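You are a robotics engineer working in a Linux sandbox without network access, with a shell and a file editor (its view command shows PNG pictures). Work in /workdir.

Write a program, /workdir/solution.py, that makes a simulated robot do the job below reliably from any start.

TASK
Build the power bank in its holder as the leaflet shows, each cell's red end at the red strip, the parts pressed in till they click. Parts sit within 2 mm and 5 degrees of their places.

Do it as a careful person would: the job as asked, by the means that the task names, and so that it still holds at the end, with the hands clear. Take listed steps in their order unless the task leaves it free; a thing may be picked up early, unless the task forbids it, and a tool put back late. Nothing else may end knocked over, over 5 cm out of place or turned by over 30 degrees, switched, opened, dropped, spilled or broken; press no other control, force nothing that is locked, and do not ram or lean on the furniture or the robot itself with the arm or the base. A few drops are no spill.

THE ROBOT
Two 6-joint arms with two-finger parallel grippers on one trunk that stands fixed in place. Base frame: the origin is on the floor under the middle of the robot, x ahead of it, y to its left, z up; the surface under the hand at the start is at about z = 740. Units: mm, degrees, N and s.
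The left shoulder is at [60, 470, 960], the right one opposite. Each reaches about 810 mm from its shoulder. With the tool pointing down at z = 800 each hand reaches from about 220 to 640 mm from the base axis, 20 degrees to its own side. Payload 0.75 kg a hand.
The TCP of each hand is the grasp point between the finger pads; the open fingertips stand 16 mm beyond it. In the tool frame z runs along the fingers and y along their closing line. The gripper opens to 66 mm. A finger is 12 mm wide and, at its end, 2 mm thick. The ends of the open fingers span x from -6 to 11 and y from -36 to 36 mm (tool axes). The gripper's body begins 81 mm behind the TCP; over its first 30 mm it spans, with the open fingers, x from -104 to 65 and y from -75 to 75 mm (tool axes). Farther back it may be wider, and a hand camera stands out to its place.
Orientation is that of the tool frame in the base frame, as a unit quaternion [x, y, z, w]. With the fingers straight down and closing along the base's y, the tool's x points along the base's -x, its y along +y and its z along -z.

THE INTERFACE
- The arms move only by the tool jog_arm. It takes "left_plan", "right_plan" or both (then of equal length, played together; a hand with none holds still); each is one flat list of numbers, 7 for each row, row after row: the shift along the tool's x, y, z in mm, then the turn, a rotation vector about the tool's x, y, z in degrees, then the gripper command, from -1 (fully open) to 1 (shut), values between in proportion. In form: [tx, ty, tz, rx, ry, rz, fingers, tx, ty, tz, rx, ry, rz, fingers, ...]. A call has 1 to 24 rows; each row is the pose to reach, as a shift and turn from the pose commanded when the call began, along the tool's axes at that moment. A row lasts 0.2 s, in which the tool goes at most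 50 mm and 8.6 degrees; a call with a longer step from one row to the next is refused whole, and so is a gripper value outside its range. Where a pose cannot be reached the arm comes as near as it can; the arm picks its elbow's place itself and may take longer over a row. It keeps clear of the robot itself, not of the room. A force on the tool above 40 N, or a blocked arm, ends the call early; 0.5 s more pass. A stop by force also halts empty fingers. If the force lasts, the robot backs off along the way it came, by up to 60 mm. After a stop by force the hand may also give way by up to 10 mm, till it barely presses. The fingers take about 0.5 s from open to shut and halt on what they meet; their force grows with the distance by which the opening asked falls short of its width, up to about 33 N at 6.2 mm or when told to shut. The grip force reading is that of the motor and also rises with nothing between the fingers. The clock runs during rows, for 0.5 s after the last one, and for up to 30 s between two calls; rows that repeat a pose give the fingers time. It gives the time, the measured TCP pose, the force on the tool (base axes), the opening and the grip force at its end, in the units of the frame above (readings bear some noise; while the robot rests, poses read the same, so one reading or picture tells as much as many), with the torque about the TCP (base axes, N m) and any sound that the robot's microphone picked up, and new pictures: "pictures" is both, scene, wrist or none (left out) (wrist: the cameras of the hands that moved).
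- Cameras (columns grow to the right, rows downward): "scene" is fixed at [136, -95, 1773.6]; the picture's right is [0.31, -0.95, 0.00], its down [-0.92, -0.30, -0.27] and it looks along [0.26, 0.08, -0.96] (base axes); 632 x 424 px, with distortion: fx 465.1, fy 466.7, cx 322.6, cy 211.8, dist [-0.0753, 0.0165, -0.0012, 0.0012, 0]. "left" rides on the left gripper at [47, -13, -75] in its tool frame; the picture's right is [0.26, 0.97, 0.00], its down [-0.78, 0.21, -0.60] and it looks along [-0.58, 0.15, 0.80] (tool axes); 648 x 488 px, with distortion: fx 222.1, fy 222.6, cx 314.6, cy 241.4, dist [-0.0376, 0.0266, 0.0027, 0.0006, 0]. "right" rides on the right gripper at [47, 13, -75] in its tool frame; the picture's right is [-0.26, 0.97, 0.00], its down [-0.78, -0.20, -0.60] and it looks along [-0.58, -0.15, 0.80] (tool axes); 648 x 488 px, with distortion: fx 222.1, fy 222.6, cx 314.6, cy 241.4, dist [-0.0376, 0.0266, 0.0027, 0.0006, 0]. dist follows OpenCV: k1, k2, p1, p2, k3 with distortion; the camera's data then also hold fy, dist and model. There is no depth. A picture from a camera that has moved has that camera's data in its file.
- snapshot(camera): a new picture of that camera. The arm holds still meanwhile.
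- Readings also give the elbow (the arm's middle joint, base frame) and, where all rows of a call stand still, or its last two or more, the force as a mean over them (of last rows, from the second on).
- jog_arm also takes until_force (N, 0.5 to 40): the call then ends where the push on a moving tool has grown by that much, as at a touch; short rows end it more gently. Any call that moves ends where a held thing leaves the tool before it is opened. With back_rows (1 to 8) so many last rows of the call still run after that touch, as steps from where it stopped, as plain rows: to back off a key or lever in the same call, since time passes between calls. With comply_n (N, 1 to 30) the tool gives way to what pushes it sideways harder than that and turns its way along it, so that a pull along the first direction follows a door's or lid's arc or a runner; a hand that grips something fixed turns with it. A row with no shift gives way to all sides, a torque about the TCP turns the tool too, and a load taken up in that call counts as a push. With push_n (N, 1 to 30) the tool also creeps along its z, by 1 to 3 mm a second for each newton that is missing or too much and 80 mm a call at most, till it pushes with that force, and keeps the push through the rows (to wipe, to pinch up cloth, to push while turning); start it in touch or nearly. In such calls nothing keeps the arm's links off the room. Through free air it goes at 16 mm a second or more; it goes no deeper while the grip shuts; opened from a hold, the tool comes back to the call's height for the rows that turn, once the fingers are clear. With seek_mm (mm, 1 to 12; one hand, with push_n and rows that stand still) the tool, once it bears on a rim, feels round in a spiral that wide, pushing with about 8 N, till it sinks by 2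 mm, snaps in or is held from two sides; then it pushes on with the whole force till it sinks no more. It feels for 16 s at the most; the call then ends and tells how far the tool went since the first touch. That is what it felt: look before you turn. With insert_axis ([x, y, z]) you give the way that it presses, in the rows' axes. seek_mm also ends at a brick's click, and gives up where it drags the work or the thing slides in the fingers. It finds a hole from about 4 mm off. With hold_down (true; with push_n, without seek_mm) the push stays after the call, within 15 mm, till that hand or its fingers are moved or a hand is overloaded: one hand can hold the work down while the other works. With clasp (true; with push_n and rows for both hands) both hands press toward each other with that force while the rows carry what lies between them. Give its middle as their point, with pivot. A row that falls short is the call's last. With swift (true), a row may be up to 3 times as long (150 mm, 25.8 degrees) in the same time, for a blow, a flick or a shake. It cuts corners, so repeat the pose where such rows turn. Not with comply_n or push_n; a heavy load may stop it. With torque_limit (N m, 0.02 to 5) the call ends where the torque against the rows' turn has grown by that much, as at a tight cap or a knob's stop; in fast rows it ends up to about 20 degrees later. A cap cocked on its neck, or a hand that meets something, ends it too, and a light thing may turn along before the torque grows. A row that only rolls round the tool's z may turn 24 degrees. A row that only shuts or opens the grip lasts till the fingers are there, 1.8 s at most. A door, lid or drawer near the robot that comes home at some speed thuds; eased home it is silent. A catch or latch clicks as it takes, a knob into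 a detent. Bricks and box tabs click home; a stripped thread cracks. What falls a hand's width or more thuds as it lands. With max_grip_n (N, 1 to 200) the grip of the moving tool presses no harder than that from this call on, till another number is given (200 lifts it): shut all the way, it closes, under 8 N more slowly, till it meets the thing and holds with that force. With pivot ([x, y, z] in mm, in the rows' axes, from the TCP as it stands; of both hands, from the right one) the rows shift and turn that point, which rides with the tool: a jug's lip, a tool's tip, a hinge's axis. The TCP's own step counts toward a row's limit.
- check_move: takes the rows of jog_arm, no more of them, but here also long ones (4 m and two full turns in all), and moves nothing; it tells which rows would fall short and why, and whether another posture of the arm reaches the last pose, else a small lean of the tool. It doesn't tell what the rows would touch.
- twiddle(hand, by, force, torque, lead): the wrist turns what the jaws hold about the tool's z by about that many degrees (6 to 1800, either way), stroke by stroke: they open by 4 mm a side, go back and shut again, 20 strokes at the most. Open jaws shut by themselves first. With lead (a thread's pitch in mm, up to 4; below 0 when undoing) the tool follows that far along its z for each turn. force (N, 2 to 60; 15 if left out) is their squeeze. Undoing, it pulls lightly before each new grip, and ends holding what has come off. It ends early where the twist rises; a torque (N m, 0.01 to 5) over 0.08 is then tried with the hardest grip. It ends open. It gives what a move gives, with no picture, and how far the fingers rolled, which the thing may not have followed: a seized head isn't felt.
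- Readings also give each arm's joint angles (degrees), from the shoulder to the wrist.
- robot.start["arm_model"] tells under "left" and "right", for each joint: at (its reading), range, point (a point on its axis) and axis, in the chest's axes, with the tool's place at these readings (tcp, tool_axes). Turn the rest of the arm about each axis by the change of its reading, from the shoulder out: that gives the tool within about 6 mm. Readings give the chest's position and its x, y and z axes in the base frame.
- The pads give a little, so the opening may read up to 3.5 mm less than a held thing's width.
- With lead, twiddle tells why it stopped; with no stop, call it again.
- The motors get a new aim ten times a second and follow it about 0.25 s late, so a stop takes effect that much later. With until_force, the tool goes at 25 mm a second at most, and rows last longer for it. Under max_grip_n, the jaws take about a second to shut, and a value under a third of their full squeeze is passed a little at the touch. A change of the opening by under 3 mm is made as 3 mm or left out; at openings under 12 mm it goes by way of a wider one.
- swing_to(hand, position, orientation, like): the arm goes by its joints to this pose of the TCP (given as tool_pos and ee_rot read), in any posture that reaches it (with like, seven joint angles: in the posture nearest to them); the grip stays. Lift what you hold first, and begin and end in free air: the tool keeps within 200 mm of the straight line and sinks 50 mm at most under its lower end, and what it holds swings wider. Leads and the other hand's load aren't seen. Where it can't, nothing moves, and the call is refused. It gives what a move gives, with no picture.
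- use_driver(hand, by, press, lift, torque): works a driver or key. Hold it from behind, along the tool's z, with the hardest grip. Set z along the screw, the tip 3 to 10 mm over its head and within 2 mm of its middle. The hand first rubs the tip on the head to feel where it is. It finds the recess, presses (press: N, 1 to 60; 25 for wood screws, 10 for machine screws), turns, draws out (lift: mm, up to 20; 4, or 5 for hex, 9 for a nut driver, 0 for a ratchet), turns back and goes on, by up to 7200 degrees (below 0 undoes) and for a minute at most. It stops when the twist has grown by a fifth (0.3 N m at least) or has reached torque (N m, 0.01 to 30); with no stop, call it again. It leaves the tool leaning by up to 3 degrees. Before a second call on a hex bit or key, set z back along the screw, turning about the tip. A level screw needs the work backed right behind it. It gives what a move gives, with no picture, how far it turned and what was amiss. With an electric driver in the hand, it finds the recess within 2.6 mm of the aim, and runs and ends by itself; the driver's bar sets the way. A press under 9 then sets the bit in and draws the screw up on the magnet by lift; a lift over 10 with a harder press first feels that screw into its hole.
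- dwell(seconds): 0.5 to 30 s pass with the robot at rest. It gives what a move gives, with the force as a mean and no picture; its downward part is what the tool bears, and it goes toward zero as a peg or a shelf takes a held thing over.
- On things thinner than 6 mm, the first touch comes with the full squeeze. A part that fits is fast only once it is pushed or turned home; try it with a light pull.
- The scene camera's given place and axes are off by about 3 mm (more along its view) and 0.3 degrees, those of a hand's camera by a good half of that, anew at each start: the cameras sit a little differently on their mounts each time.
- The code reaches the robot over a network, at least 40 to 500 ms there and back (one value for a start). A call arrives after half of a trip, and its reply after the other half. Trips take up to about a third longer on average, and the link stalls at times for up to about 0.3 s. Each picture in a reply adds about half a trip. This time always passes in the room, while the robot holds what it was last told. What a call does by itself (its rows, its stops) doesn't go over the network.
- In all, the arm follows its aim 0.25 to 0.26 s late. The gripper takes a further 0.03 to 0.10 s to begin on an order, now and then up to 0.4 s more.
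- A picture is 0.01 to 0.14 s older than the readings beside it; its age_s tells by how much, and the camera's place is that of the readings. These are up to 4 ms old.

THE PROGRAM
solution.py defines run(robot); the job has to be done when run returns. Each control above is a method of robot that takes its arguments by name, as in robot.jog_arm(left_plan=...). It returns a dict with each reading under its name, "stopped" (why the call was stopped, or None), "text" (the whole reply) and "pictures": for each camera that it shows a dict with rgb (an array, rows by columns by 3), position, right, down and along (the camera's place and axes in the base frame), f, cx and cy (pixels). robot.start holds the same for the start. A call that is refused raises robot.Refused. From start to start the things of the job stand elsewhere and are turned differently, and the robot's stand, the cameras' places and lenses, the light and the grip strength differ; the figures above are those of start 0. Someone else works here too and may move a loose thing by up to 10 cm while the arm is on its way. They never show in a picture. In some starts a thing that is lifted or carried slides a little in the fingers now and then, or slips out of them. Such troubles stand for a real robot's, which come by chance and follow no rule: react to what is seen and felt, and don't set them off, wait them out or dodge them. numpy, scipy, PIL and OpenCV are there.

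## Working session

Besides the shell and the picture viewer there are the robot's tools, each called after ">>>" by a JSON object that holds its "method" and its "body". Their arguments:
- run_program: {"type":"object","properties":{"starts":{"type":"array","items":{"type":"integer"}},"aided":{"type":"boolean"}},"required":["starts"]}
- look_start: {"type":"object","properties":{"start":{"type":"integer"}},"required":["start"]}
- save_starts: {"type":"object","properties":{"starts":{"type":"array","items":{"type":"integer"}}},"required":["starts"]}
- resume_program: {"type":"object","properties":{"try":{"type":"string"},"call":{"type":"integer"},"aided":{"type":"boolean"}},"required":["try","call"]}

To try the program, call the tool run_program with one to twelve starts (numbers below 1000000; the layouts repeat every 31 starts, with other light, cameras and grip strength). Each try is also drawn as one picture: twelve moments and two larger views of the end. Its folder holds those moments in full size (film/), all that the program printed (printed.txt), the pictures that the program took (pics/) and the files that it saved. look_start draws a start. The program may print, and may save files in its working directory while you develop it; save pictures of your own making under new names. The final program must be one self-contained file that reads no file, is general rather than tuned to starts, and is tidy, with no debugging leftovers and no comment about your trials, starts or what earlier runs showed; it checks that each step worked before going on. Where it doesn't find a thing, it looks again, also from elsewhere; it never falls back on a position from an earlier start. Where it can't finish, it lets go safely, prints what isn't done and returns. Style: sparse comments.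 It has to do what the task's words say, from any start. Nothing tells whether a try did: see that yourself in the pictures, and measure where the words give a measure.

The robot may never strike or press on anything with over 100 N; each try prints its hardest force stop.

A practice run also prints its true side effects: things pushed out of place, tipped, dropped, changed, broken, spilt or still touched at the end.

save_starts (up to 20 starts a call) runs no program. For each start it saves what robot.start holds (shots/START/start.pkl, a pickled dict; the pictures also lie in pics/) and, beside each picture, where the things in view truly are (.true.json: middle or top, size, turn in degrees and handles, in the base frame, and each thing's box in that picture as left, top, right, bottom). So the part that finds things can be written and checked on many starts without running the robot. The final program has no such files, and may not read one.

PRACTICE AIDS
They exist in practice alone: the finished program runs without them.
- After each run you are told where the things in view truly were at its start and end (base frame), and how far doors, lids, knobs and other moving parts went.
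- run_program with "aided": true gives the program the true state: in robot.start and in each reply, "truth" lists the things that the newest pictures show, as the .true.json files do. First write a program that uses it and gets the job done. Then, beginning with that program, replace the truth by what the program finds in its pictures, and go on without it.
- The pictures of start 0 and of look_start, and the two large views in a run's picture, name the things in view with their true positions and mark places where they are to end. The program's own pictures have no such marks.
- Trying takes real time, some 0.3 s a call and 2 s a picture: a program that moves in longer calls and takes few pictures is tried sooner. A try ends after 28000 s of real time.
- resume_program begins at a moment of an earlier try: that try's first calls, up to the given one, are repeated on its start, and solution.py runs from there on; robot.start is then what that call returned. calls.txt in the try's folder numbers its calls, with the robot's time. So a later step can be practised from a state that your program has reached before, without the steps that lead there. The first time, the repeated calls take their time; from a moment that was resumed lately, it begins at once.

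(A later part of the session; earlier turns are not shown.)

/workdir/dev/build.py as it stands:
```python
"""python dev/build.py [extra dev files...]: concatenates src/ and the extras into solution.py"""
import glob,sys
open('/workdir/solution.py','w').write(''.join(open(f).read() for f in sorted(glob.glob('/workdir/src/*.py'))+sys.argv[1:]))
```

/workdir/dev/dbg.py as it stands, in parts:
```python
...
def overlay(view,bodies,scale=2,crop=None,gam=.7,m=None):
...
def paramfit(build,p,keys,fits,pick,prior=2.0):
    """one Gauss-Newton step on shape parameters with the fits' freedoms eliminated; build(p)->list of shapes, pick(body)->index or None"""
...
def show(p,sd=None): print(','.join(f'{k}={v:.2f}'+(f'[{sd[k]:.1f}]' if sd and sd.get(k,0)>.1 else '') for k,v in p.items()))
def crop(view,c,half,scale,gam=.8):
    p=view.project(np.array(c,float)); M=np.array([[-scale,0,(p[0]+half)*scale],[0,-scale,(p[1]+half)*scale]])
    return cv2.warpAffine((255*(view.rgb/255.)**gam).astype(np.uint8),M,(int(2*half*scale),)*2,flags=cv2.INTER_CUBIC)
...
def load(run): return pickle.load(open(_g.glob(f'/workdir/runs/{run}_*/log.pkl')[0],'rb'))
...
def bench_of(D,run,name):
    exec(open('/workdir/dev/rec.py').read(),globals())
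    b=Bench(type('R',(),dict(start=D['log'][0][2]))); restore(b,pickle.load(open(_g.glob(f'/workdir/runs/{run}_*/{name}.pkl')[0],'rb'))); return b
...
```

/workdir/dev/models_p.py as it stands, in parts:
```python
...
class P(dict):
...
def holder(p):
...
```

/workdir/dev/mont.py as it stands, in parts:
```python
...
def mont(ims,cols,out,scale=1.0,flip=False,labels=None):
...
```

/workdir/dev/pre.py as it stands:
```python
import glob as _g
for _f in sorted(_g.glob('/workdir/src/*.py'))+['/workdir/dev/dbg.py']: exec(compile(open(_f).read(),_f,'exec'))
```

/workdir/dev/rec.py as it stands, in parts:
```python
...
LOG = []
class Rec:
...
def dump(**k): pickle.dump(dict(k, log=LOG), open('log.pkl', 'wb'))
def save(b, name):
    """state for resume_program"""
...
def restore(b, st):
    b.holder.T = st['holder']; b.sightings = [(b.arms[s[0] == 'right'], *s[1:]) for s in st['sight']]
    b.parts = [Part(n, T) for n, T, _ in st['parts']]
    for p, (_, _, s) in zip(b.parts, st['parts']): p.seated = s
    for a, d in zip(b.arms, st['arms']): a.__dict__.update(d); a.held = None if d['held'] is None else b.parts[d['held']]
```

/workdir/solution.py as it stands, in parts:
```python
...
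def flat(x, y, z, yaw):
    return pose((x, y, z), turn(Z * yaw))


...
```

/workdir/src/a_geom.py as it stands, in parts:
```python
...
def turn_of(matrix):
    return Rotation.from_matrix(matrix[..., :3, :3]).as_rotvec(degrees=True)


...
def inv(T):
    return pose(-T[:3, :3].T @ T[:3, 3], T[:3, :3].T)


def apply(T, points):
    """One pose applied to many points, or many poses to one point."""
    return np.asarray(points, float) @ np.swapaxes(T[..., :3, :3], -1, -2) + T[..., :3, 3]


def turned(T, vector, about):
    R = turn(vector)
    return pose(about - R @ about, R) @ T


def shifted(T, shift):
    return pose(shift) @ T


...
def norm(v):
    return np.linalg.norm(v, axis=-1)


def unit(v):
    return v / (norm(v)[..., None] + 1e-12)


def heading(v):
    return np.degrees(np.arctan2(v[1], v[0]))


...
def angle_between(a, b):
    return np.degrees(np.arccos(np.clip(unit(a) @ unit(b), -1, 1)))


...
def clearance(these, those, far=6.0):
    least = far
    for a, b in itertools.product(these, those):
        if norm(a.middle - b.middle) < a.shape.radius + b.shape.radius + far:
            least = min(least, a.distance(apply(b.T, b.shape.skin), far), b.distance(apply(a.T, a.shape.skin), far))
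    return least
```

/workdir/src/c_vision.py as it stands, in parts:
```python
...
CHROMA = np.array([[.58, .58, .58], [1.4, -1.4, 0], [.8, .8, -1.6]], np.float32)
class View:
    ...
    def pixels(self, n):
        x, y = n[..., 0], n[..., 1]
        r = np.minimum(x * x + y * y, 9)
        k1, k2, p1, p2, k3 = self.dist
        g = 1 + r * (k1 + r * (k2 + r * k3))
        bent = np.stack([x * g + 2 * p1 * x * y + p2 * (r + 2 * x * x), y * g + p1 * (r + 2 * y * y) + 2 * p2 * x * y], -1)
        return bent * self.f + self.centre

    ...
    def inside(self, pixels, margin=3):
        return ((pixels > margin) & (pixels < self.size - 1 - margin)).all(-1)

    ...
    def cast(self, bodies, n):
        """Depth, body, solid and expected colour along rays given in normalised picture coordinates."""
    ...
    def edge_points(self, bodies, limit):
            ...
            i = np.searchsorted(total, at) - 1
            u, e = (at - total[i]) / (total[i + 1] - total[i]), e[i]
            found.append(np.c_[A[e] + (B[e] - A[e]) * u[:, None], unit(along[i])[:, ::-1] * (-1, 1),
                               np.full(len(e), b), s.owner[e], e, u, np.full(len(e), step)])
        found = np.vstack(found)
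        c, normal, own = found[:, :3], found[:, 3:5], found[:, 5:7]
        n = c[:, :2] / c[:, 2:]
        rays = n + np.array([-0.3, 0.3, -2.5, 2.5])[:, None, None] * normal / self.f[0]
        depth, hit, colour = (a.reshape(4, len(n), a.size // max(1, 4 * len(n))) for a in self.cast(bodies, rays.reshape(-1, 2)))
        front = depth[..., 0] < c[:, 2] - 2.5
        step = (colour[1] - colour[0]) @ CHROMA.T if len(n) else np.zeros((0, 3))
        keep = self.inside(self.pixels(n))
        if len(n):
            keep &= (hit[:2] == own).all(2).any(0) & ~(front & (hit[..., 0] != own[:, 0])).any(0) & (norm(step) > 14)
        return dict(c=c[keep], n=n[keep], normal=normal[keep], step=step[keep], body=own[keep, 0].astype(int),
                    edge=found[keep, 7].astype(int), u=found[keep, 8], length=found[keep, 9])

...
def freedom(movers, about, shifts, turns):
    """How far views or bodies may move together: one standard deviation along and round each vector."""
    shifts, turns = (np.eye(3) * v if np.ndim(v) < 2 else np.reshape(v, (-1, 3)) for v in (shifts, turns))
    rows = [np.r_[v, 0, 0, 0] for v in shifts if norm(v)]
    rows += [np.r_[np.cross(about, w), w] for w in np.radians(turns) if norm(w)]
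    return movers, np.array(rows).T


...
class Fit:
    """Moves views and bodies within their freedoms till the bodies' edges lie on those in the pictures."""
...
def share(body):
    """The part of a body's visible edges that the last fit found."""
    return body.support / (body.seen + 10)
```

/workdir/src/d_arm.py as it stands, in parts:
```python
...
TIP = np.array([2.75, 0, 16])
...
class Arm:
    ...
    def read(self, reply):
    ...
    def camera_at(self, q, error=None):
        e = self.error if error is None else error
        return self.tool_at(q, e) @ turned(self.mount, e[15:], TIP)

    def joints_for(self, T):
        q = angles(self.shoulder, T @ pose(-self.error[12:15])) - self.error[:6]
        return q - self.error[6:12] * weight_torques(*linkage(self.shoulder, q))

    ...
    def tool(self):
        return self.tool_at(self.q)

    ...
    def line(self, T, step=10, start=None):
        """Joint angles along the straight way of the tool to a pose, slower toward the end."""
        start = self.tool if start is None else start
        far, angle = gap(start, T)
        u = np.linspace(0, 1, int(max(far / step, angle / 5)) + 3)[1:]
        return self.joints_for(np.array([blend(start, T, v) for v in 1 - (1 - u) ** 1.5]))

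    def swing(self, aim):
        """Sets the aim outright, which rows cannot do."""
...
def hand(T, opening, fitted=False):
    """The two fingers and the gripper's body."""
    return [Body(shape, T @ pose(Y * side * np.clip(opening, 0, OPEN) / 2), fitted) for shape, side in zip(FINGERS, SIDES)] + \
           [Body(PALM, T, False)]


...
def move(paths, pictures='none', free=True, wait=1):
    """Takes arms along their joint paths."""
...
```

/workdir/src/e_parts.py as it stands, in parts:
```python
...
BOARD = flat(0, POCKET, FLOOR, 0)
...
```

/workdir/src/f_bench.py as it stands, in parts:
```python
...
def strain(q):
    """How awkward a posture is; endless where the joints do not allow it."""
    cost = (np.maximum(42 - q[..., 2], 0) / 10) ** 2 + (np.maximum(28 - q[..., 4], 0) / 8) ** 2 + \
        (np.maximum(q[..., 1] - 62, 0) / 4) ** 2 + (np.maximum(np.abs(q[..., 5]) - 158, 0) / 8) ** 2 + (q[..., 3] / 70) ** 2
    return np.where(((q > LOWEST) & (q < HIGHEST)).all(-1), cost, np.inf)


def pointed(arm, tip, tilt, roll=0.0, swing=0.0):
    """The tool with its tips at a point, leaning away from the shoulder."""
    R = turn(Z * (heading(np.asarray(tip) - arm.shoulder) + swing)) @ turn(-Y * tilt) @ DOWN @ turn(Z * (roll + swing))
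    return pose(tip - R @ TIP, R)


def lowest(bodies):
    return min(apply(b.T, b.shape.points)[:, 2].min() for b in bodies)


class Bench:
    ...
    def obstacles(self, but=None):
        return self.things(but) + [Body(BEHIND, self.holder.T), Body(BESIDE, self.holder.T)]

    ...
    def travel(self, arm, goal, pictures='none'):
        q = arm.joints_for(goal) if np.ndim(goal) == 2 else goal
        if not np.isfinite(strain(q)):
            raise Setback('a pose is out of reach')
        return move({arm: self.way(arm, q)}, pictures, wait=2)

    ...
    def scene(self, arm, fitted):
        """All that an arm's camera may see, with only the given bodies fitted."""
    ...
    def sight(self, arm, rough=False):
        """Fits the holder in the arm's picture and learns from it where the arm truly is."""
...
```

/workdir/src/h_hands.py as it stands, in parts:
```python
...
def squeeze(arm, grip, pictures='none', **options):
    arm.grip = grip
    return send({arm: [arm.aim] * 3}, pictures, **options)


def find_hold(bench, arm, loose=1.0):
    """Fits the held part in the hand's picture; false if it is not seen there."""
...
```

View /workdir/v/a.png

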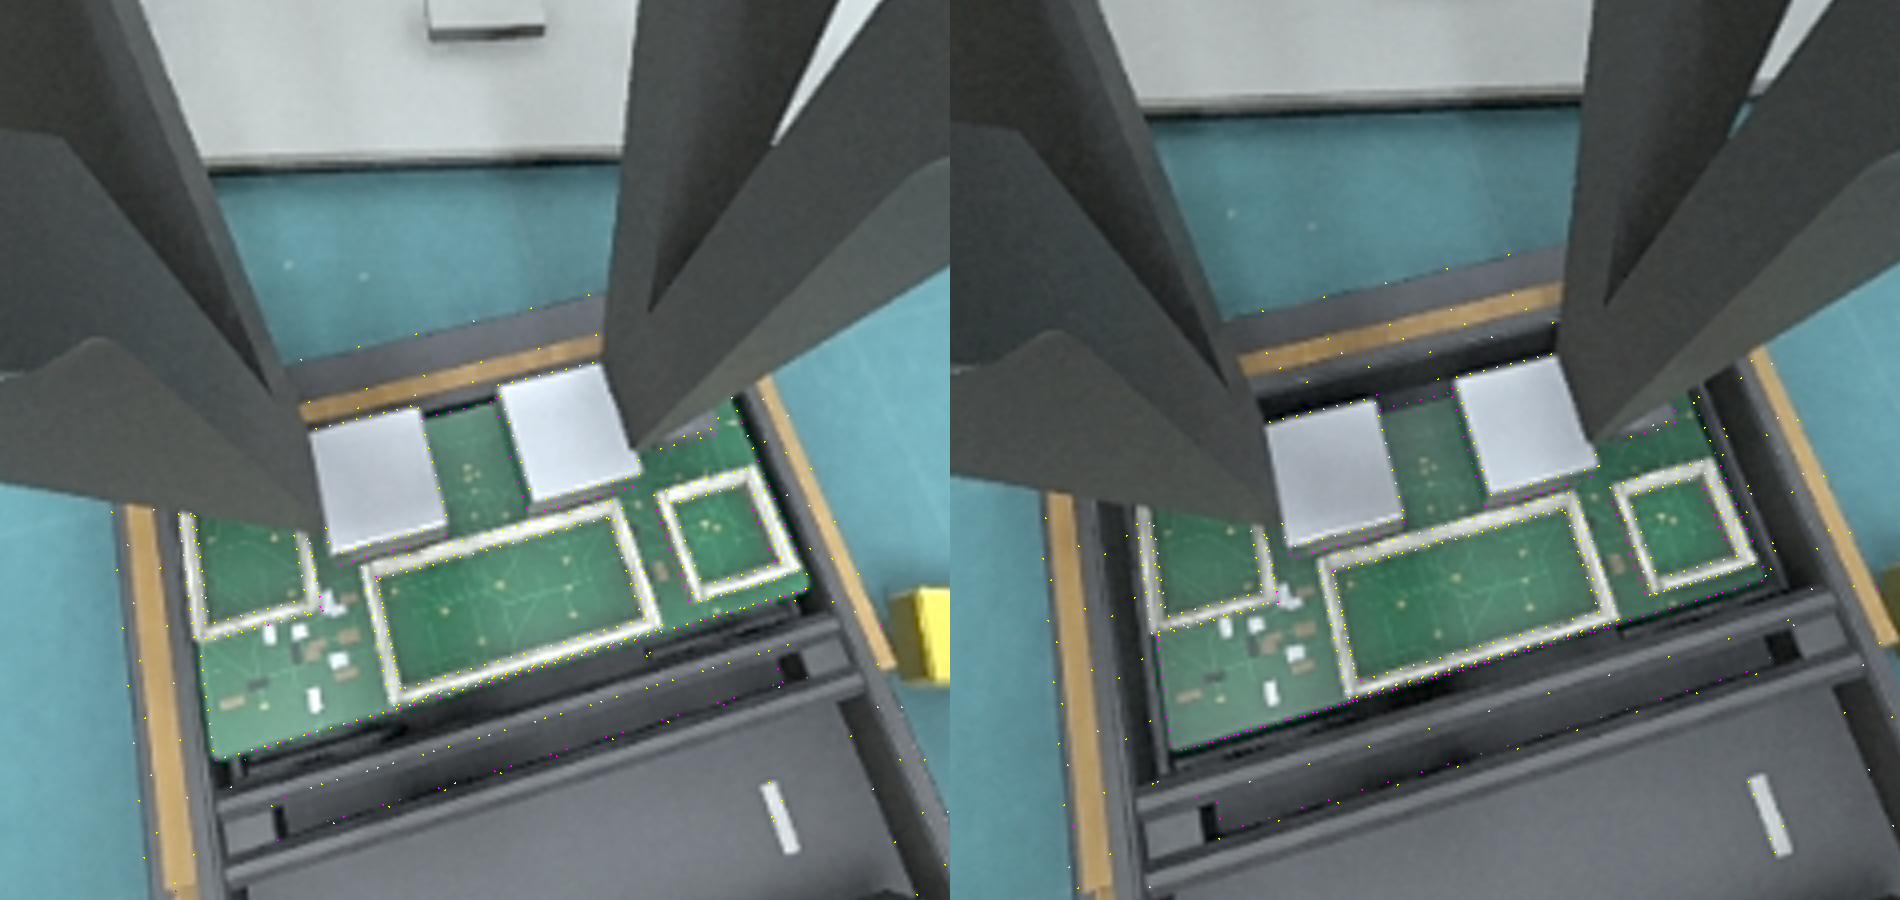

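```bash
cd /workdir; cat > dev/x.py <<'E'
def tr(r, name): return [(t['centre'], t['tilt'], t['yaw']) for t in r.get('truth', []) if name in t['name']]
def extra(r): return {k: v for k, v in r.items() if k not in ('text', 'truth', 'pictures') and k[:4] not in ('left', 'righ', 'ches')}
def refit(b, arm, part, views, size=4):
    views.append((b.view(arm), b.scene(arm, [part])))
    Fit(views, [freedom([part], part.middle, np.diag([size, size, size]), np.diag([1, 1, size * 1.5]))] + [freedom([v], v.T[:3, 3], 0.2, 0.1) for v, _ in views], (24, 8, 3))
    print('refit', part.T[:3, 3], turn_of(part.T), '%.2f' % share(part))
def rel(b, arm, seat, name='charger'):
    view = b.sight(arm); ok = find_hold(b, arm); C = view.T @ inv(arm.camera_at(arm.q))
    E = inv(seat) @ C @ arm.held.T
    print(len(LOG) - 1, 'rel', E[:3, 3], turn_of(E), '%.2f' % share(arm.held), 'hold', (inv(arm.hold) @ np.r_[TIP, 1])[:3], 'F', arm.reply[arm.side + '_wrist_force'], tr(arm.reply, name), extra(arm.reply))
    return C
E
cat > dev/e6.py <<'E'
def run(robot):
    robot = Rec(robot); b = Bench(robot); L, A = b.arms
    restore(b, pickle.load(open('/workdir/runs/014_start19/a.pkl', 'rb'))); seat = b.holder.T @ BOARD
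    try:
        ax = A.tool[:3, :3].T @ -Z
        r = robot.jog_arm(right_plan=[0, 0, 0, 0, 0, 0, 1] * 4, push_n=20, seek_mm=5, insert_axis=ax.tolist(), pictures='wrist'); A.read(r); print(r['text'][-700:])
        rel(b, A, seat)
    finally:
        dump()
E
python dev/build.py dev/rec.py dev/x.py dev/e6.py
```

```text
(no output)
```

>>> {"method": "resume_program", "body": {"try": "014_start19", "call": 9, "aided": true}}

```text
start 19: the program crashed; ended at 37 s after 1 calls; force stops 0; side effects: none; picture: runs/015_start19/film.png
truly, at the start (base frame, mm): red contact strip middle [628.0, 200.0, 754.0], turned -90.0 degrees; white contact strip middle [582.0, 200.0, 754.0], turned -90.0 degrees; protection board middle [575.0, -238.0, 754.0], turned -101.0 degrees; round cell middle [319.0, 236.0, 749.0], turned 88.0 degrees; round cell middle [290.0, 102.0, 749.0], turned 46.0 degrees; round cell middle [478.0, 79.0, 749.0], turned 108.0 degrees; round cell middle [510.0, 305.0, 749.0], turned 102.0 degrees; round cell middle [503.0, 200.0, 755.0], turned -90.0 degrees; round cell middle [503.0, 146.0, 755.0], turned 90.0 degrees; charger board middle [532.0, -314.0, 759.0], turned -105.0 degrees; charge gauge middle [624.0, -18.0, 745.0], turned 68.0 degrees; power button middle [604.0, -180.0, 744.0], turned 73.0 degrees; torch module middle [474.0, -81.0, 745.0], turned -107.0 degrees; upper shell middle [370.0, -13.0, 767.0], turned -82.0 degrees; lower shell middle [535.0, -35.0, 762.0], turned -90.0 degrees; parts board middle [497.0, -258.0, 747.0], turned -101.0 degrees
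truly, at the end (base frame, mm): red contact strip middle [628.0, 200.0, 754.0], turned -90.0 degrees; white contact strip middle [582.0, 200.0, 754.0], turned -90.0 degrees; protection board middle [575.0, -238.0, 754.0], turned -101.0 degrees; round cell middle [319.0, 236.0, 749.0], turned 88.0 degrees; round cell middle [290.0, 102.0, 749.0], turned 46.0 degrees; round cell middle [478.0, 79.0, 749.0], turned 108.0 degrees; round cell middle [510.0, 305.0, 749.0], turned 102.0 degrees; round cell middle [503.0, 200.0, 755.0], turned -90.0 degrees; round cell middle [503.0, 146.0, 755.0], turned 90.0 degrees; charger board middle [532.0, -314.0, 759.0], turned -105.0 degrees; charge gauge middle [624.0, -18.0, 745.0], turned 68.0 degrees; torch module middle [474.0, -81.0, 745.0], turned -107.0 degrees; upper shell middle [370.0, -13.0, 767.0], turned -82.0 degrees; lower shell middle [535.0, -35.0, 762.0], turned -90.0 degrees; parts board middle [510.0, 200.0, 746.0], turned -90.0 degrees; parts board middle [497.0, -258.0, 747.0], turned -101.0 degrees
an force: [11.84, -12.21, -1.63]
left_ft_torque: [0.09, 0.06, 0.07]
left_opening: 66.0
left_grip_force: 0.0
left_joint angles: [44.1, 51.0, 0.0, 47.8, 8.7, 67.5, 25.2]
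left_elbow: [254.0, 282.0, 1103.1]
right_tool_pos: [408.2, -483.2, 912.1]
right_ee_rot: [0.452, 0.888, 0.035, 0.077]
right_wrist_force: [-0.3, 1.2, 2.9]
right_mean force: [0.95, 0.9, 3.62]
right_ft_torque: [-0.01, 0.08, -0.08]
right_opening: 0.0
right_grip_force: 25.6
right_joint angles: [-2.2, -0.7, 0.0, 121.0, 0.1, 50.0, 51.7]
right_elbow: [115.9, -471.9, 1261.1]
right joints allow a turn about the tool's z of: [120.0, -220.0]
chest position: [-0.1, -0.0, 960.1]
chest axes: [[1.0, 0.0, 0.0], [0.0, 1.0, 0.0], [0.0, 0.0, 1.0]]
Traceback (most recent call last):
  File "solution.py", line 1101, in run
    rel(b, A, seat)
    ~~~^^^^^^^^^^^^
  File "solution.py", line 1091, in rel
    view = b.sight(arm); ok = find_hold(b, arm); C = view.T @ inv(arm.camera_at(arm.q))
  File "solution.py", line 861, in sight
    fit = Fit([(view, scene)], [freedom([view], arm.tool[:3, 3], *size)], reaches)
  File "solution.py", line 423, in __init__
    self.matches = [m for view, bodies in scenes if (m := self.match(view, bodies, reach, limit))]
                                                          ~~~~~~~~~~^^^^^^^^^^^^^^^^^^^^^^^^^^^^
  File "solution.py", line 446, in match
    e = view.edge_points(bodies, limit)
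  File "solution.py", line 357, in edge_points
    front = depth[..., 0] < c[:, 2] - 2.5
            ~~~~~^^^^^^^^
IndexError: index 0 is out of bounds for axis 2 with size 0
```

```bash
cd /workdir; cat runs/014_start19/calls.txt | tail -15; cat runs/015_start19/calls.txt | tail -3
python - <<'E'
p='src/c_vision.py'; s=open(p).read()
old=s[s.index("        depth, hit, colour = (a.reshape"):s.index("        return dict(c=c[keep]")]
new='''        depth, hit, colour = (a.reshape(4, len(n), *a.shape[1:]) for a in self.cast(bodies, rays.reshape(-1, 2)))
        hidden = ((depth < c[:, 2] - 2.5) & (hit[..., 0] != own[:, 0])).any(0)
        step = (colour[1] - colour[0]) @ CHROMA.T
        keep = self.inside(self.pixels(n)) & (hit[:2] == own).all(2).any(0) & ~hidden & (norm(step) > 14)
'''
open(p,'w').write(s.replace(old,new))
E
python dev/build.py dev/rec.py dev/x.py dev/e6.py
```

```text
22 70.9 s jog_arm
23 75.0 s jog_arm
24 79.0 s jog_arm
25 82.7 s jog_arm
26 85.0 s jog_arm
27 86.8 s jog_arm
28 88.4 s jog_arm
29 89.9 s jog_arm
30 91.7 s jog_arm
31 94.8 s jog_arm
32 96.9 s jog_arm
33 98.8 s jog_arm
34 100.3 s jog_arm
35 101.8 s jog_arm
36 103.5 s jog_arm
8 19.5 s jog_arm
9 24.1 s jog_arm
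10 37.3 s jog_arm
```

>>> {"method": "resume_program", "body": {"try": "014_start19", "call": 33, "aided": true}}

```text
start 19: the program ran to its end; ended at 106 s after 1 calls; force stops 0; side effects: pb board is still touched; picture: runs/016_start19/film.png
truly, at the start (base frame, mm): red contact strip middle [628.0, 200.0, 754.0], turned -90.0 degrees; white contact strip middle [582.0, 200.0, 754.0], turned -90.0 degrees; protection board middle [575.0, -238.0, 754.0], turned -101.0 degrees; round cell middle [319.0, 236.0, 749.0], turned 88.0 degrees; round cell middle [290.0, 102.0, 749.0], turned 46.0 degrees; round cell middle [478.0, 79.0, 749.0], turned 108.0 degrees; round cell middle [510.0, 305.0, 749.0], turned 102.0 degrees; round cell middle [503.0, 200.0, 755.0], turned -90.0 degrees; round cell middle [503.0, 146.0, 755.0], turned 90.0 degrees; charger board middle [532.0, -314.0, 759.0], turned -105.0 degrees; charge gauge middle [624.0, -18.0, 745.0], turned 68.0 degrees; power button middle [604.0, -180.0, 744.0], turned 73.0 degrees; torch module middle [474.0, -81.0, 745.0], turned -107.0 degrees; upper shell middle [370.0, -13.0, 767.0], turned -82.0 degrees; lower shell middle [535.0, -35.0, 762.0], turned -90.0 degrees; parts board middle [497.0, -258.0, 747.0], turned -101.0 degrees
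truly, at the end (base frame, mm): red contact strip middle [628.0, 200.0, 754.0], turned -90.0 degrees; white contact strip middle [582.0, 200.0, 754.0], turned -90.0 degrees; protection board middle [574.0, -239.0, 754.0], turned -101.0 degrees; round cell middle [319.0, 236.0, 749.0], turned 88.0 degrees; round cell middle [290.0, 102.0, 749.0], turned 46.0 degrees; round cell middle [478.0, 79.0, 749.0], turned 108.0 degrees; round cell middle [510.0, 305.0, 749.0], turned 102.0 degrees; round cell middle [503.0, 200.0, 755.0], turned -90.0 degrees; round cell middle [503.0, 146.0, 755.0], turned 90.0 degrees; charger board middle [535.0, -106.0, 764.0], turned -90.0 degrees; charge gauge middle [624.0, -18.0, 745.0], turned 68.0 degrees; torch module middle [474.0, -81.0, 745.0], turned -107.0 degrees; upper shell middle [370.0, -13.0, 767.0], turned -82.0 degrees; lower shell middle [535.0, -35.0, 763.0], turned -90.0 degrees; parts board middle [497.0, -258.0, 747.0], turned -101.0 degrees; parts board middle [370.0, -13.0, 756.0], turned -80.0 degrees
t_tool_pos: [533.2, -116.4, 781.0]
right_ee_rot: [0.723, 0.685, 0.079, -0.043]
right_wrist_force: [-14.3, -10.7, 1.7]
right_mean force: [-0.19, -0.85, 10.52]
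right_ft_torque: [-0.08, -0.13, -0.07]
right_opening: 33.8
right_grip_force: 32.8
right_joint angles: [34.7, 55.4, 0.0, 55.0, 7.1, 61.6, 124.8]
right_elbow: [291.0, -310.0, 1081.9]
right joints allow a turn about the tool's z of: [50.0, -300.0]
the right tool went since the first touch: [0.4, -0.3, 0.6]
chest position: [-0.1, -0.0, 960.1]
chest axes: [[1.0, 0.0, 0.0], [0.0, 1.0, 0.0], [0.0, 0.0, 1.0]]
heard: snap
stopped in row 4 (right hand): it sank and bears again, or is held from two sides; the commanded pose is now the measured one
1 rel [-0.09 -0.05 -0.84] [-0.29 -0.09 -0.2 ] 0.76 hold [ 0.21 -8.22  6.17] F [-14.3, -10.7, 1.7] [([535.0, -106.0, 764.0], 2, -90.0)] {'stopped': 'stopped in row 4 (right hand): it sank and bears again, or is held from two sides; the commanded pose is now the measured one', 't': 105.9, 'the right tool went since the first touch': [0.4, -0.3, 0.6], 'heard': 'snap', 'stopped in row 4 (right hand)': 'it sank and bears again, or is held from two sides; the commanded pose is now the measured one'}
```

```bash
cd /workdir; cat >> dev/x.py <<'E'
def orbit(b, A, c, n, rng, dist=(60, 100), slant=(5, 55), tag=''):
    """views with the camera aimed about at c"""
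    out = []; tries = 0; az0 = rng.uniform(0, 360); Q = []
    while len(Q) < n and tries < 4000:
        tries += 1
        T = pointed(A, np.zeros(3), rng.uniform(0, 45), rng.uniform(-165, 165), rng.uniform(-70, 70))
        T = turned(T, Z * (heading(c - A.shoulder) - heading(-A.shoulder)), np.zeros(3))
        cam = T @ A.mount; d = unit(cam[:3, :3] @ (rng.uniform(-.3, .3), rng.uniform(-.1, .75), 1))
        if not slant[0] < angle_between(d, -Z) < slant[1]: continue
        T = shifted(T, c - d * rng.uniform(*dist) - cam[:3, 3]); q = A.joints_for(T)
        if strain(q) > 3 or lowest(hand(T, 66)) < 757 or clearance(hand(T, 66), b.obstacles(), 9) < 8: continue
        Q.append(q)
    Q.sort(key=lambda q: q[5] if A.q[5] < 0 else -q[5])
    for q in Q: b.travel(A, q, 'wrist'); out.append(len(LOG) - 1)
    print(tag, out); return out
E
cat > dev/e6.py <<'E'
def run(robot):
    robot = Rec(robot); b = Bench(robot); L, A = b.arms
    restore(b, pickle.load(open('/workdir/runs/014_start19/a.pkl', 'rb'))); seat = b.holder.T @ BOARD; A.read(robot.start); A.aim = A.q
    d = b.holder.T[:3, 3] - (535, -35, 740); rng = np.random.default_rng(0); V = {}
    try:
        squeeze(A, 42); A.held.T = seat; A.held.seated = True; A.held = None
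        move({A: A.line(shifted(A.tool, Z * 30))}); A.grip = 66; A.swing(A.aim)
        V['charger'] = orbit(b, A, seat[:3, 3], 16, rng)
        for n, c in (('torch', (474, -81, 745)), ('button', (604, -180, 744)), ('guard', (575, -238, 754)), ('gauge', (624, -18, 745)), ('cell', (478, 79, 749))):
            V[n] = orbit(b, A, np.array(c) + d, 6, rng, (60, 110), (5, 70), n)
        save(b, 'a')
    finally:
        dump(V=V)
E
python dev/build.py dev/rec.py dev/x.py dev/e6.py
```

```text
(no output)
```

>>> {"method": "resume_program", "body": {"try": "016_start19", "call": 34}}

```text
start 19: the program ran to its end; ended at 110 s after 3 calls; force stops 0; side effects: none; picture: runs/017_start19/film.png
truly, at the start (base frame, mm): red contact strip middle [628.0, 200.0, 754.0], turned -90.0 degrees; white contact strip middle [582.0, 200.0, 754.0], turned -90.0 degrees; protection board middle [575.0, -238.0, 754.0], turned -101.0 degrees; round cell middle [319.0, 236.0, 749.0], turned 88.0 degrees; round cell middle [290.0, 102.0, 749.0], turned 46.0 degrees; round cell middle [478.0, 79.0, 749.0], turned 108.0 degrees; round cell middle [510.0, 305.0, 749.0], turned 102.0 degrees; round cell middle [503.0, 200.0, 755.0], turned -90.0 degrees; round cell middle [503.0, 146.0, 755.0], turned 90.0 degrees; charger board middle [532.0, -314.0, 759.0], turned -105.0 degrees; charge gauge middle [624.0, -18.0, 745.0], turned 68.0 degrees; power button middle [604.0, -180.0, 744.0], turned 73.0 degrees; torch module middle [474.0, -81.0, 745.0], turned -107.0 degrees; upper shell middle [370.0, -13.0, 767.0], turned -82.0 degrees; lower shell middle [535.0, -35.0, 762.0], turned -90.0 degrees; parts board middle [497.0, -258.0, 747.0], turned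 -101.0 degrees
truly, at the end (base frame, mm): red contact strip middle [628.0, 200.0, 754.0], turned -90.0 degrees; white contact strip middle [582.0, 200.0, 754.0], turned -90.0 degrees; protection board middle [574.0, -239.0, 754.0], turned -101.0 degrees; round cell middle [319.0, 236.0, 749.0], turned 88.0 degrees; round cell middle [290.0, 102.0, 749.0], turned 46.0 degrees; round cell middle [478.0, 79.0, 749.0], turned 108.0 degrees; round cell middle [510.0, 305.0, 749.0], turned 102.0 degrees; round cell middle [503.0, 200.0, 755.0], turned -90.0 degrees; round cell middle [503.0, 146.0, 755.0], turned 90.0 degrees; charger board middle [535.0, -106.0, 763.0], turned -91.0 degrees; charge gauge middle [624.0, -18.0, 745.0], turned 68.0 degrees; torch module middle [474.0, -81.0, 745.0], turned -107.0 degrees; upper shell middle [370.0, -13.0, 767.0], turned -82.0 degrees; lower shell middle [535.0, -35.0, 762.0], turned -90.0 degrees; parts board middle [497.0, -258.0, 747.0], turned -101.0 degrees; parts board middle [370.0, -13.0, 756.0], turned -80.0 degrees
 []
torch []
button []
guard []
gauge []
cell []
saved a at call 3 t 105.9 110.2
```

```bash
cd /workdir; sed -i 's/rng.uniform(-.1, .75)/rng.uniform(-.8, .1)/; s/dist=(60, 100)/dist=(70, 125)/' dev/x.py; sed -i 's/(60, 110), (5, 70)/(70, 130), (5, 70)/' dev/e6.py; python dev/build.py dev/rec.py dev/x.py dev/e6.py; python - <<'E'
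exec(open('solution.py').read())
b=Bench(type('R',(),dict(start=pickle.load(open('shots/19/start.pkl','rb'))))); b.holder.T=flat(535,-35,740,0); b.travel=lambda *a:LOG.append(0)
for c in ((535,-106,758),(474,-81,745),(624,-18,745),(604,-180,744)): orbit(b,b.arms[1],np.array(c,float),10,np.random.default_rng(0))
E
```

```text
 [0, 1, 2, 3, 4, 5, 6, 7, 8, 9]
 [10, 11, 12, 13, 14, 15, 16, 17, 18, 19]
 [20, 21]
 [22, 23, 24, 25, 26, 27, 28, 29, 30, 31]
```

>>> {"method": "resume_program", "body": {"try": "016_start19", "call": 34}}

```text
start 19: the program ran to its end; ended at 278 s after 52 calls; force stops 0; side effects: none; picture: runs/018_start19/film.png
truly, at the start (base frame, mm): red contact strip middle [628.0, 200.0, 754.0], turned -90.0 degrees; white contact strip middle [582.0, 200.0, 754.0], turned -90.0 degrees; protection board middle [575.0, -238.0, 754.0], turned -101.0 degrees; round cell middle [319.0, 236.0, 749.0], turned 88.0 degrees; round cell middle [290.0, 102.0, 749.0], turned 46.0 degrees; round cell middle [478.0, 79.0, 749.0], turned 108.0 degrees; round cell middle [510.0, 305.0, 749.0], turned 102.0 degrees; round cell middle [503.0, 200.0, 755.0], turned -90.0 degrees; round cell middle [503.0, 146.0, 755.0], turned 90.0 degrees; charger board middle [532.0, -314.0, 759.0], turned -105.0 degrees; charge gauge middle [624.0, -18.0, 745.0], turned 68.0 degrees; power button middle [604.0, -180.0, 744.0], turned 73.0 degrees; torch module middle [474.0, -81.0, 745.0], turned -107.0 degrees; upper shell middle [370.0, -13.0, 767.0], turned -82.0 degrees; lower shell middle [535.0, -35.0, 762.0], turned -90.0 degrees; parts board middle [497.0, -258.0, 747.0], turned -101.0 degrees
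truly, at the end (base frame, mm): red contact strip middle [628.0, 200.0, 754.0], turned -90.0 degrees; white contact strip middle [582.0, 200.0, 754.0], turned -90.0 degrees; protection board middle [574.0, -239.0, 754.0], turned -101.0 degrees; round cell middle [319.0, 236.0, 749.0], turned 88.0 degrees; round cell middle [290.0, 102.0, 749.0], turned 46.0 degrees; round cell middle [478.0, 79.0, 749.0], turned 108.0 degrees; round cell middle [510.0, 305.0, 749.0], turned 102.0 degrees; round cell middle [503.0, 200.0, 755.0], turned -90.0 degrees; round cell middle [503.0, 146.0, 755.0], turned 90.0 degrees; charger board middle [535.0, -106.0, 763.0], turned -90.0 degrees; charge gauge middle [624.0, -18.0, 745.0], turned 68.0 degrees; power button middle [604.0, -180.0, 744.0], turned 73.0 degrees; torch module middle [474.0, -81.0, 745.0], turned -107.0 degrees; upper shell middle [370.0, -13.0, 767.0], turned -82.0 degrees; lower shell middle [535.0, -35.0, 762.0], turned -90.0 degrees; parts board middle [370.0, -13.0, 756.0], turned -80.0 degrees
 [4, 5, 6, 7, 8, 9, 10, 11, 12, 13, 14, 15, 16, 17, 18, 19]
torch [20, 21, 22, 23, 24, 26]
button [27, 28, 29, 30, 31, 32]
guard [33, 34, 35, 36, 37, 38]
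gauge [39, 40, 41, 42, 43, 45]
cell [46, 47, 48, 50, 51, 52]
saved a at call 52 t 105.9 277.8
```

```bash
cd /workdir; cat > /tmp/t10.py <<'E'
exec(open('/workdir/dev/pre.py').read())
D=load('018'); b=bench_of(D,'018','a'); A=b.arms[1]; d=b.holder.T[:3,3]-(535,-35,740); ims=[]
for n,c,h in (('charger',(535,-106,760),120),('torch', (474, -81, 745),30), ('button', (604, -180, 742),30), ('gauge', (624, -18, 745),45), ('cell', (478, 79, 749),90),('guard', (575, -238, 750),90)):
    for i in D['V'][n][::3 if n=='charger' else 1][:6]:
        A.read(D['log'][i][2]); v=View(D['log'][i][2]['pictures']['right'],A.camera_at(A.q)); k=100/norm(v.T[:3,3]-c-d)
        ims.append(cv2.resize(crop(v,np.array(c)+d,h*k,160/h/k,.8),(320,320)))
mont(ims,6,'v/a.png',1)
E
python /tmp/t10.py
```

```text
(no output)
```

View /workdir/v/a.png

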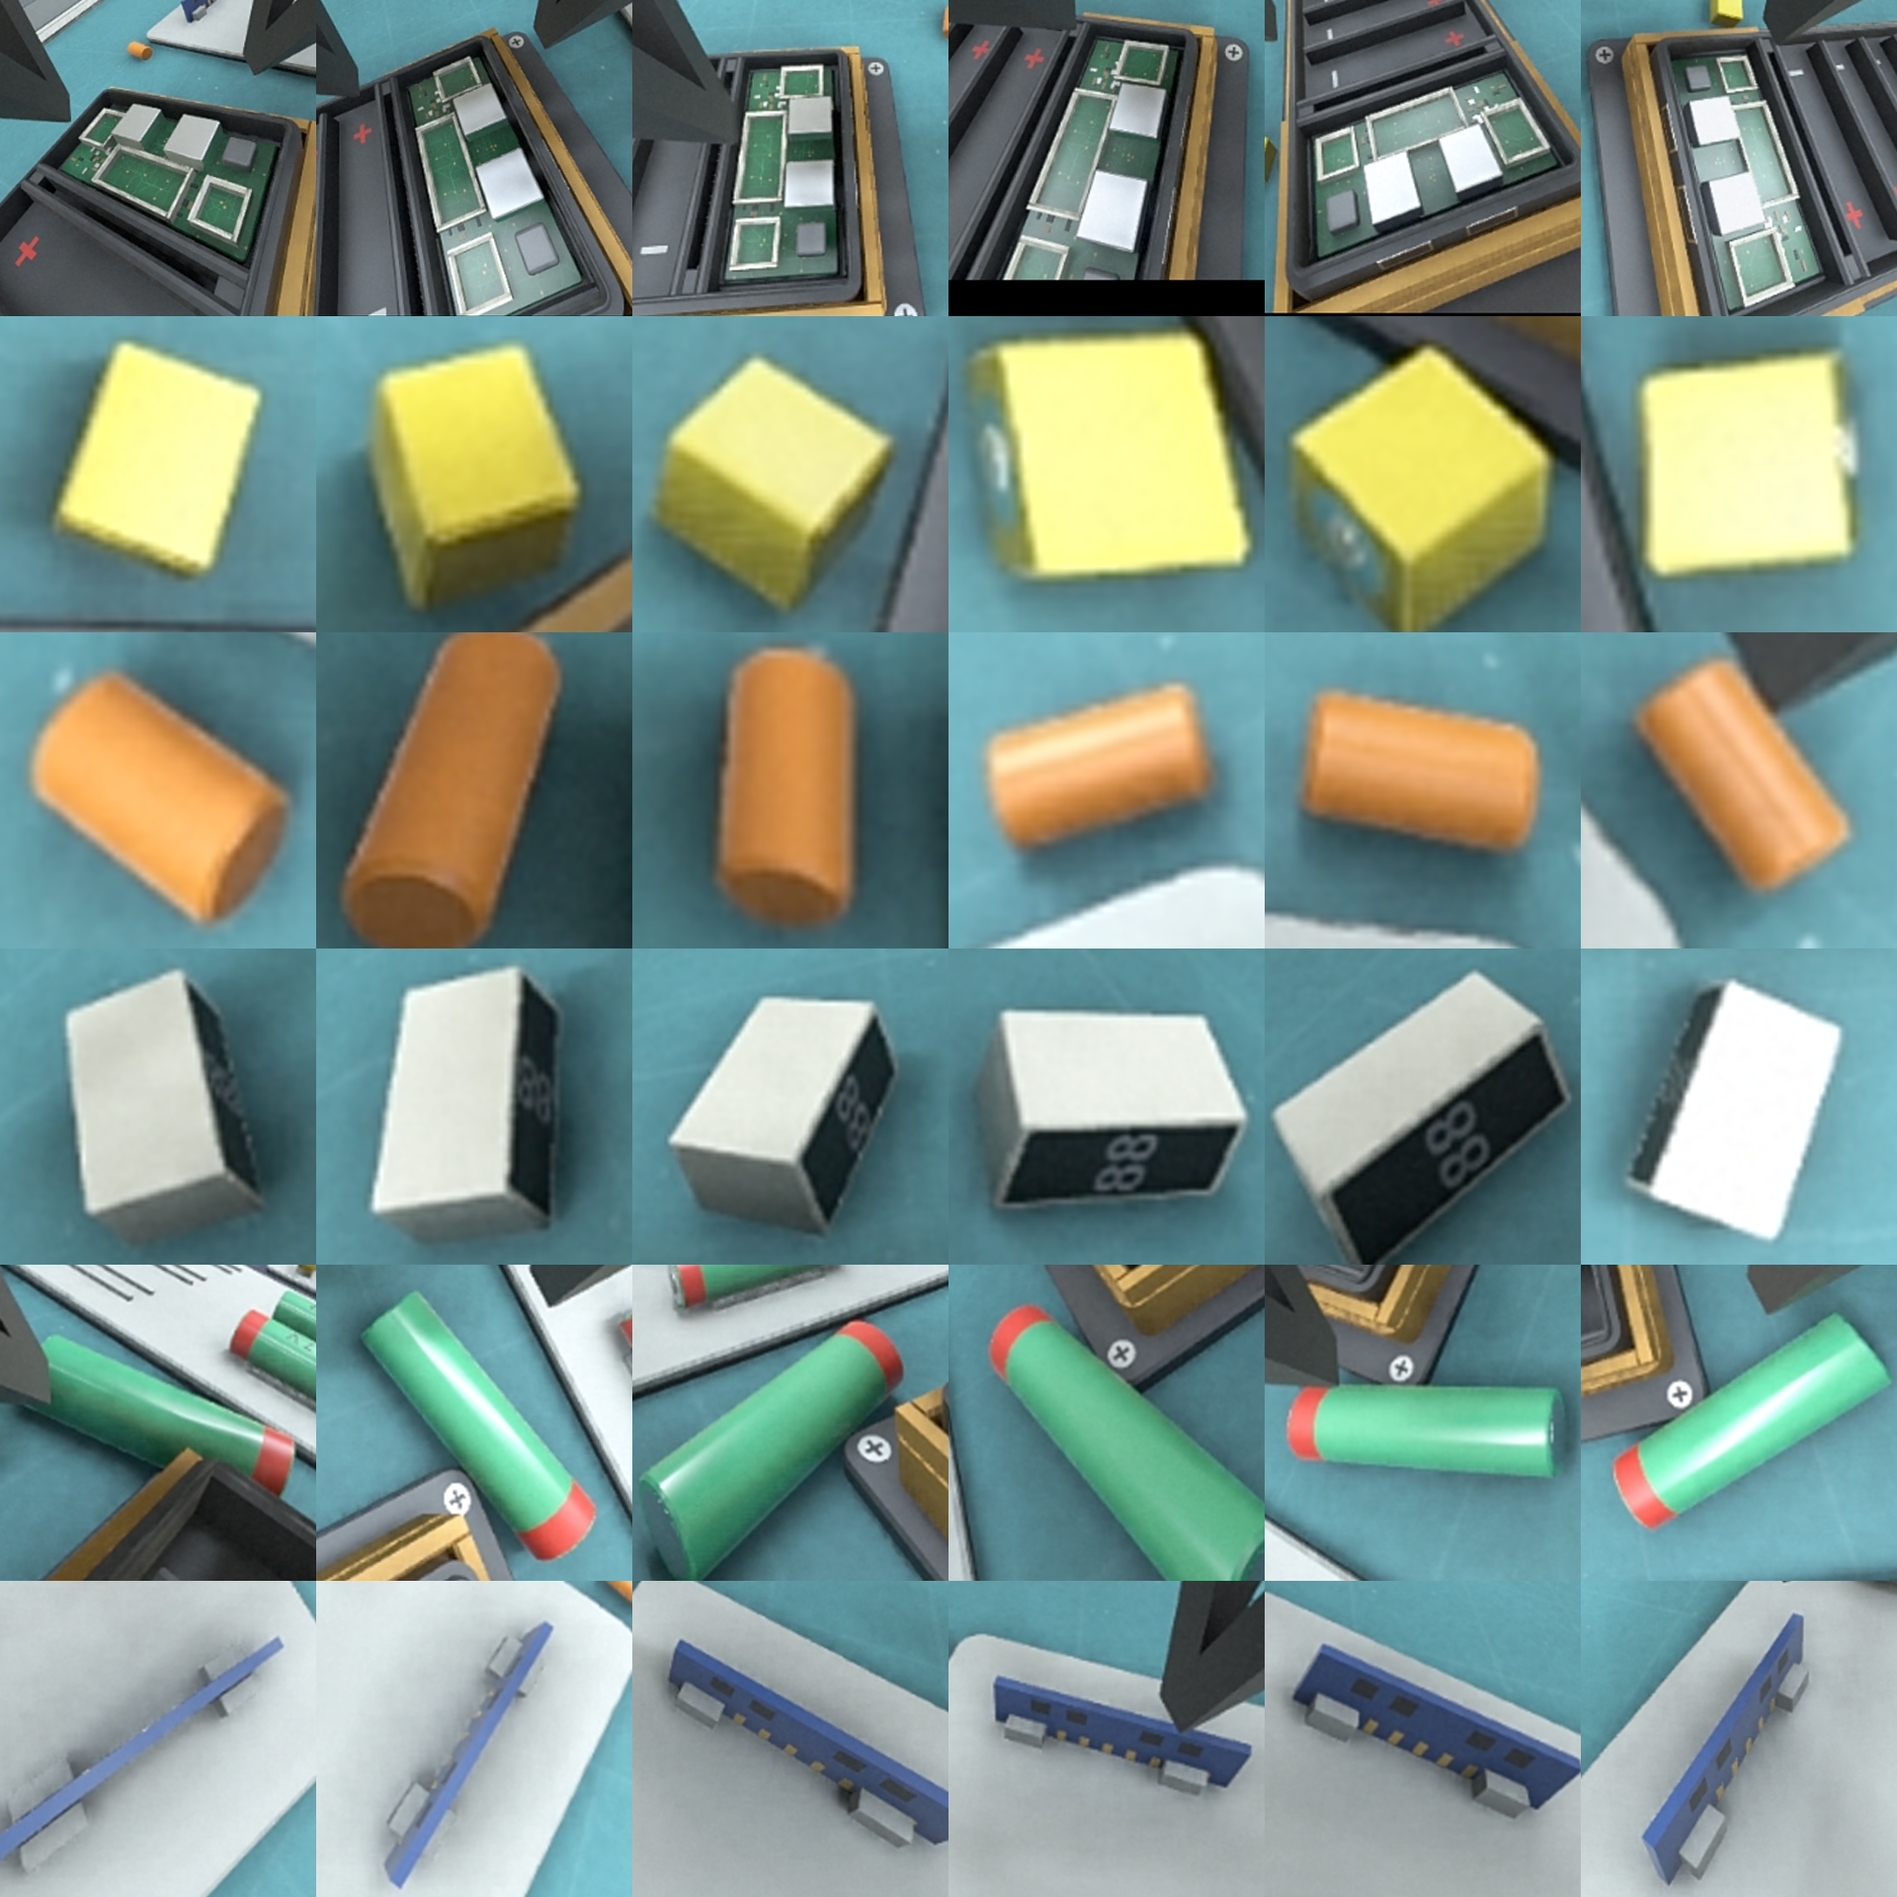

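```bash
cd /workdir; cat > /tmp/t11.py <<'E'
exec(open('/workdir/dev/pre.py').read())
G=dict(globals()); exec(open('dev/models_p.py').read(),G)
D=load('018'); b=bench_of(D,'018','a'); A=b.arms[1]
cp=P(G['CP']); cp.update(t=2.5,uz=8,u0=4.75,u1=17.45,v0=-14.8,v1=-.85,rz=4.6,w=1.3,tx=26.4,ty=-4.15,ta=5.3,tb=6.4,gy=7.6,ga=13.45,gb=5.8,bx=-25.2,by=7.07,kx=-25.3,ky=-8.1,kh=3.8,kz=5.5)
ch=b.parts[0]; V=[]
for i in D['V']['charger']:
    A.read(D['log'][i][2]); v=b.sight(A); V.append((v,hand(A.tool,66)[:2])); print(apply(v.T@inv(A.camera_at(A.q)),ch.middle)-ch.middle,end=' ')
b.holder.fitted=ch.fitted=True
keys=[k for k in cp if k not in('t',)]
for it in range(6):
    ch.shape=G['charger'](cp)
    f=Fit([(v,[b.holder,ch]+h) for v,h in V],[freedom([ch],ch.middle,2,2)]+[freedom([v],v.T[:3,3],2,1) for v,_ in V],(5,3),1500)
    sd=paramfit(lambda p:[G['charger'](p)],cp,keys,[f],lambda x:0 if x is ch else None,1)
    E=inv(b.holder.T)@ch.T; print('\n',E[:3,3],turn_of(E),share(ch),share(b.holder))
show(cp,sd)
mont([overlay(V[k][0],None,4,(ch.middle,950,900),m=f.matches[k]) for k in (0,4,9,13)],2,'v/a.png',1,True)
E
python /tmp/t11.py
```

```text
[ 0.39 -0.4  -0.24] [-0.17  0.28  0.37] [-0.27 -1.14 -0.  ] [-0.22  0.19  0.33] [ 1.53 -0.51  0.05] [-0.09  0.69  0.43] [-0.3   0.05 -0.4 ] [0.19 0.08 0.14] [0.94 0.47 0.33] [-0.37  0.07 -0.17] [-0.51 -0.22 -0.1 ] [0.43 0.02 0.06] [-0.46 -0.59 -0.09] [ 0.42 -0.14  0.24] [0.77 1.05 0.5 ] [1.   0.84 0.87] 
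 [  0.38 -70.12  18.35] [-0.13  0.57  0.15] 0.645780022775302 0.7869810308376957

 [  0.18 -70.42  18.88] [ 0.55 -0.03  0.06] 0.6846476952283899 0.7802672859476233

 [  0.15 -70.37  19.04] [ 0.91 -0.21  0.01] 0.6909814637097 0.7761572990036959

 [  0.14 -70.35  19.12] [ 1.13 -0.3   0.01] 0.6952532609263852 0.7779453414625124

 [  0.13 -70.34  19.19] [ 1.25 -0.33  0.01] 0.6965756562348846 0.7769255790854953

 [  0.14 -70.33  19.26] [ 1.34 -0.38  0.01] 0.6983727270200573 0.7770037346265938
hx=32.64,hy=14.69,t=2.50,uz=7.59,u0=4.71,u1=17.06,v0=-14.17,v1=-0.66,rz=4.07,w=1.21,tx=26.02,ty=-3.81,ta=5.28,tb=6.28,gx=0.06,gy=7.62,ga=13.30,gb=5.74,bx=-24.79,by=7.09,ba=4.75,bb=4.81,kx=-24.90,ky=-7.84,kh=3.67,kz=5.47[0.1]
```

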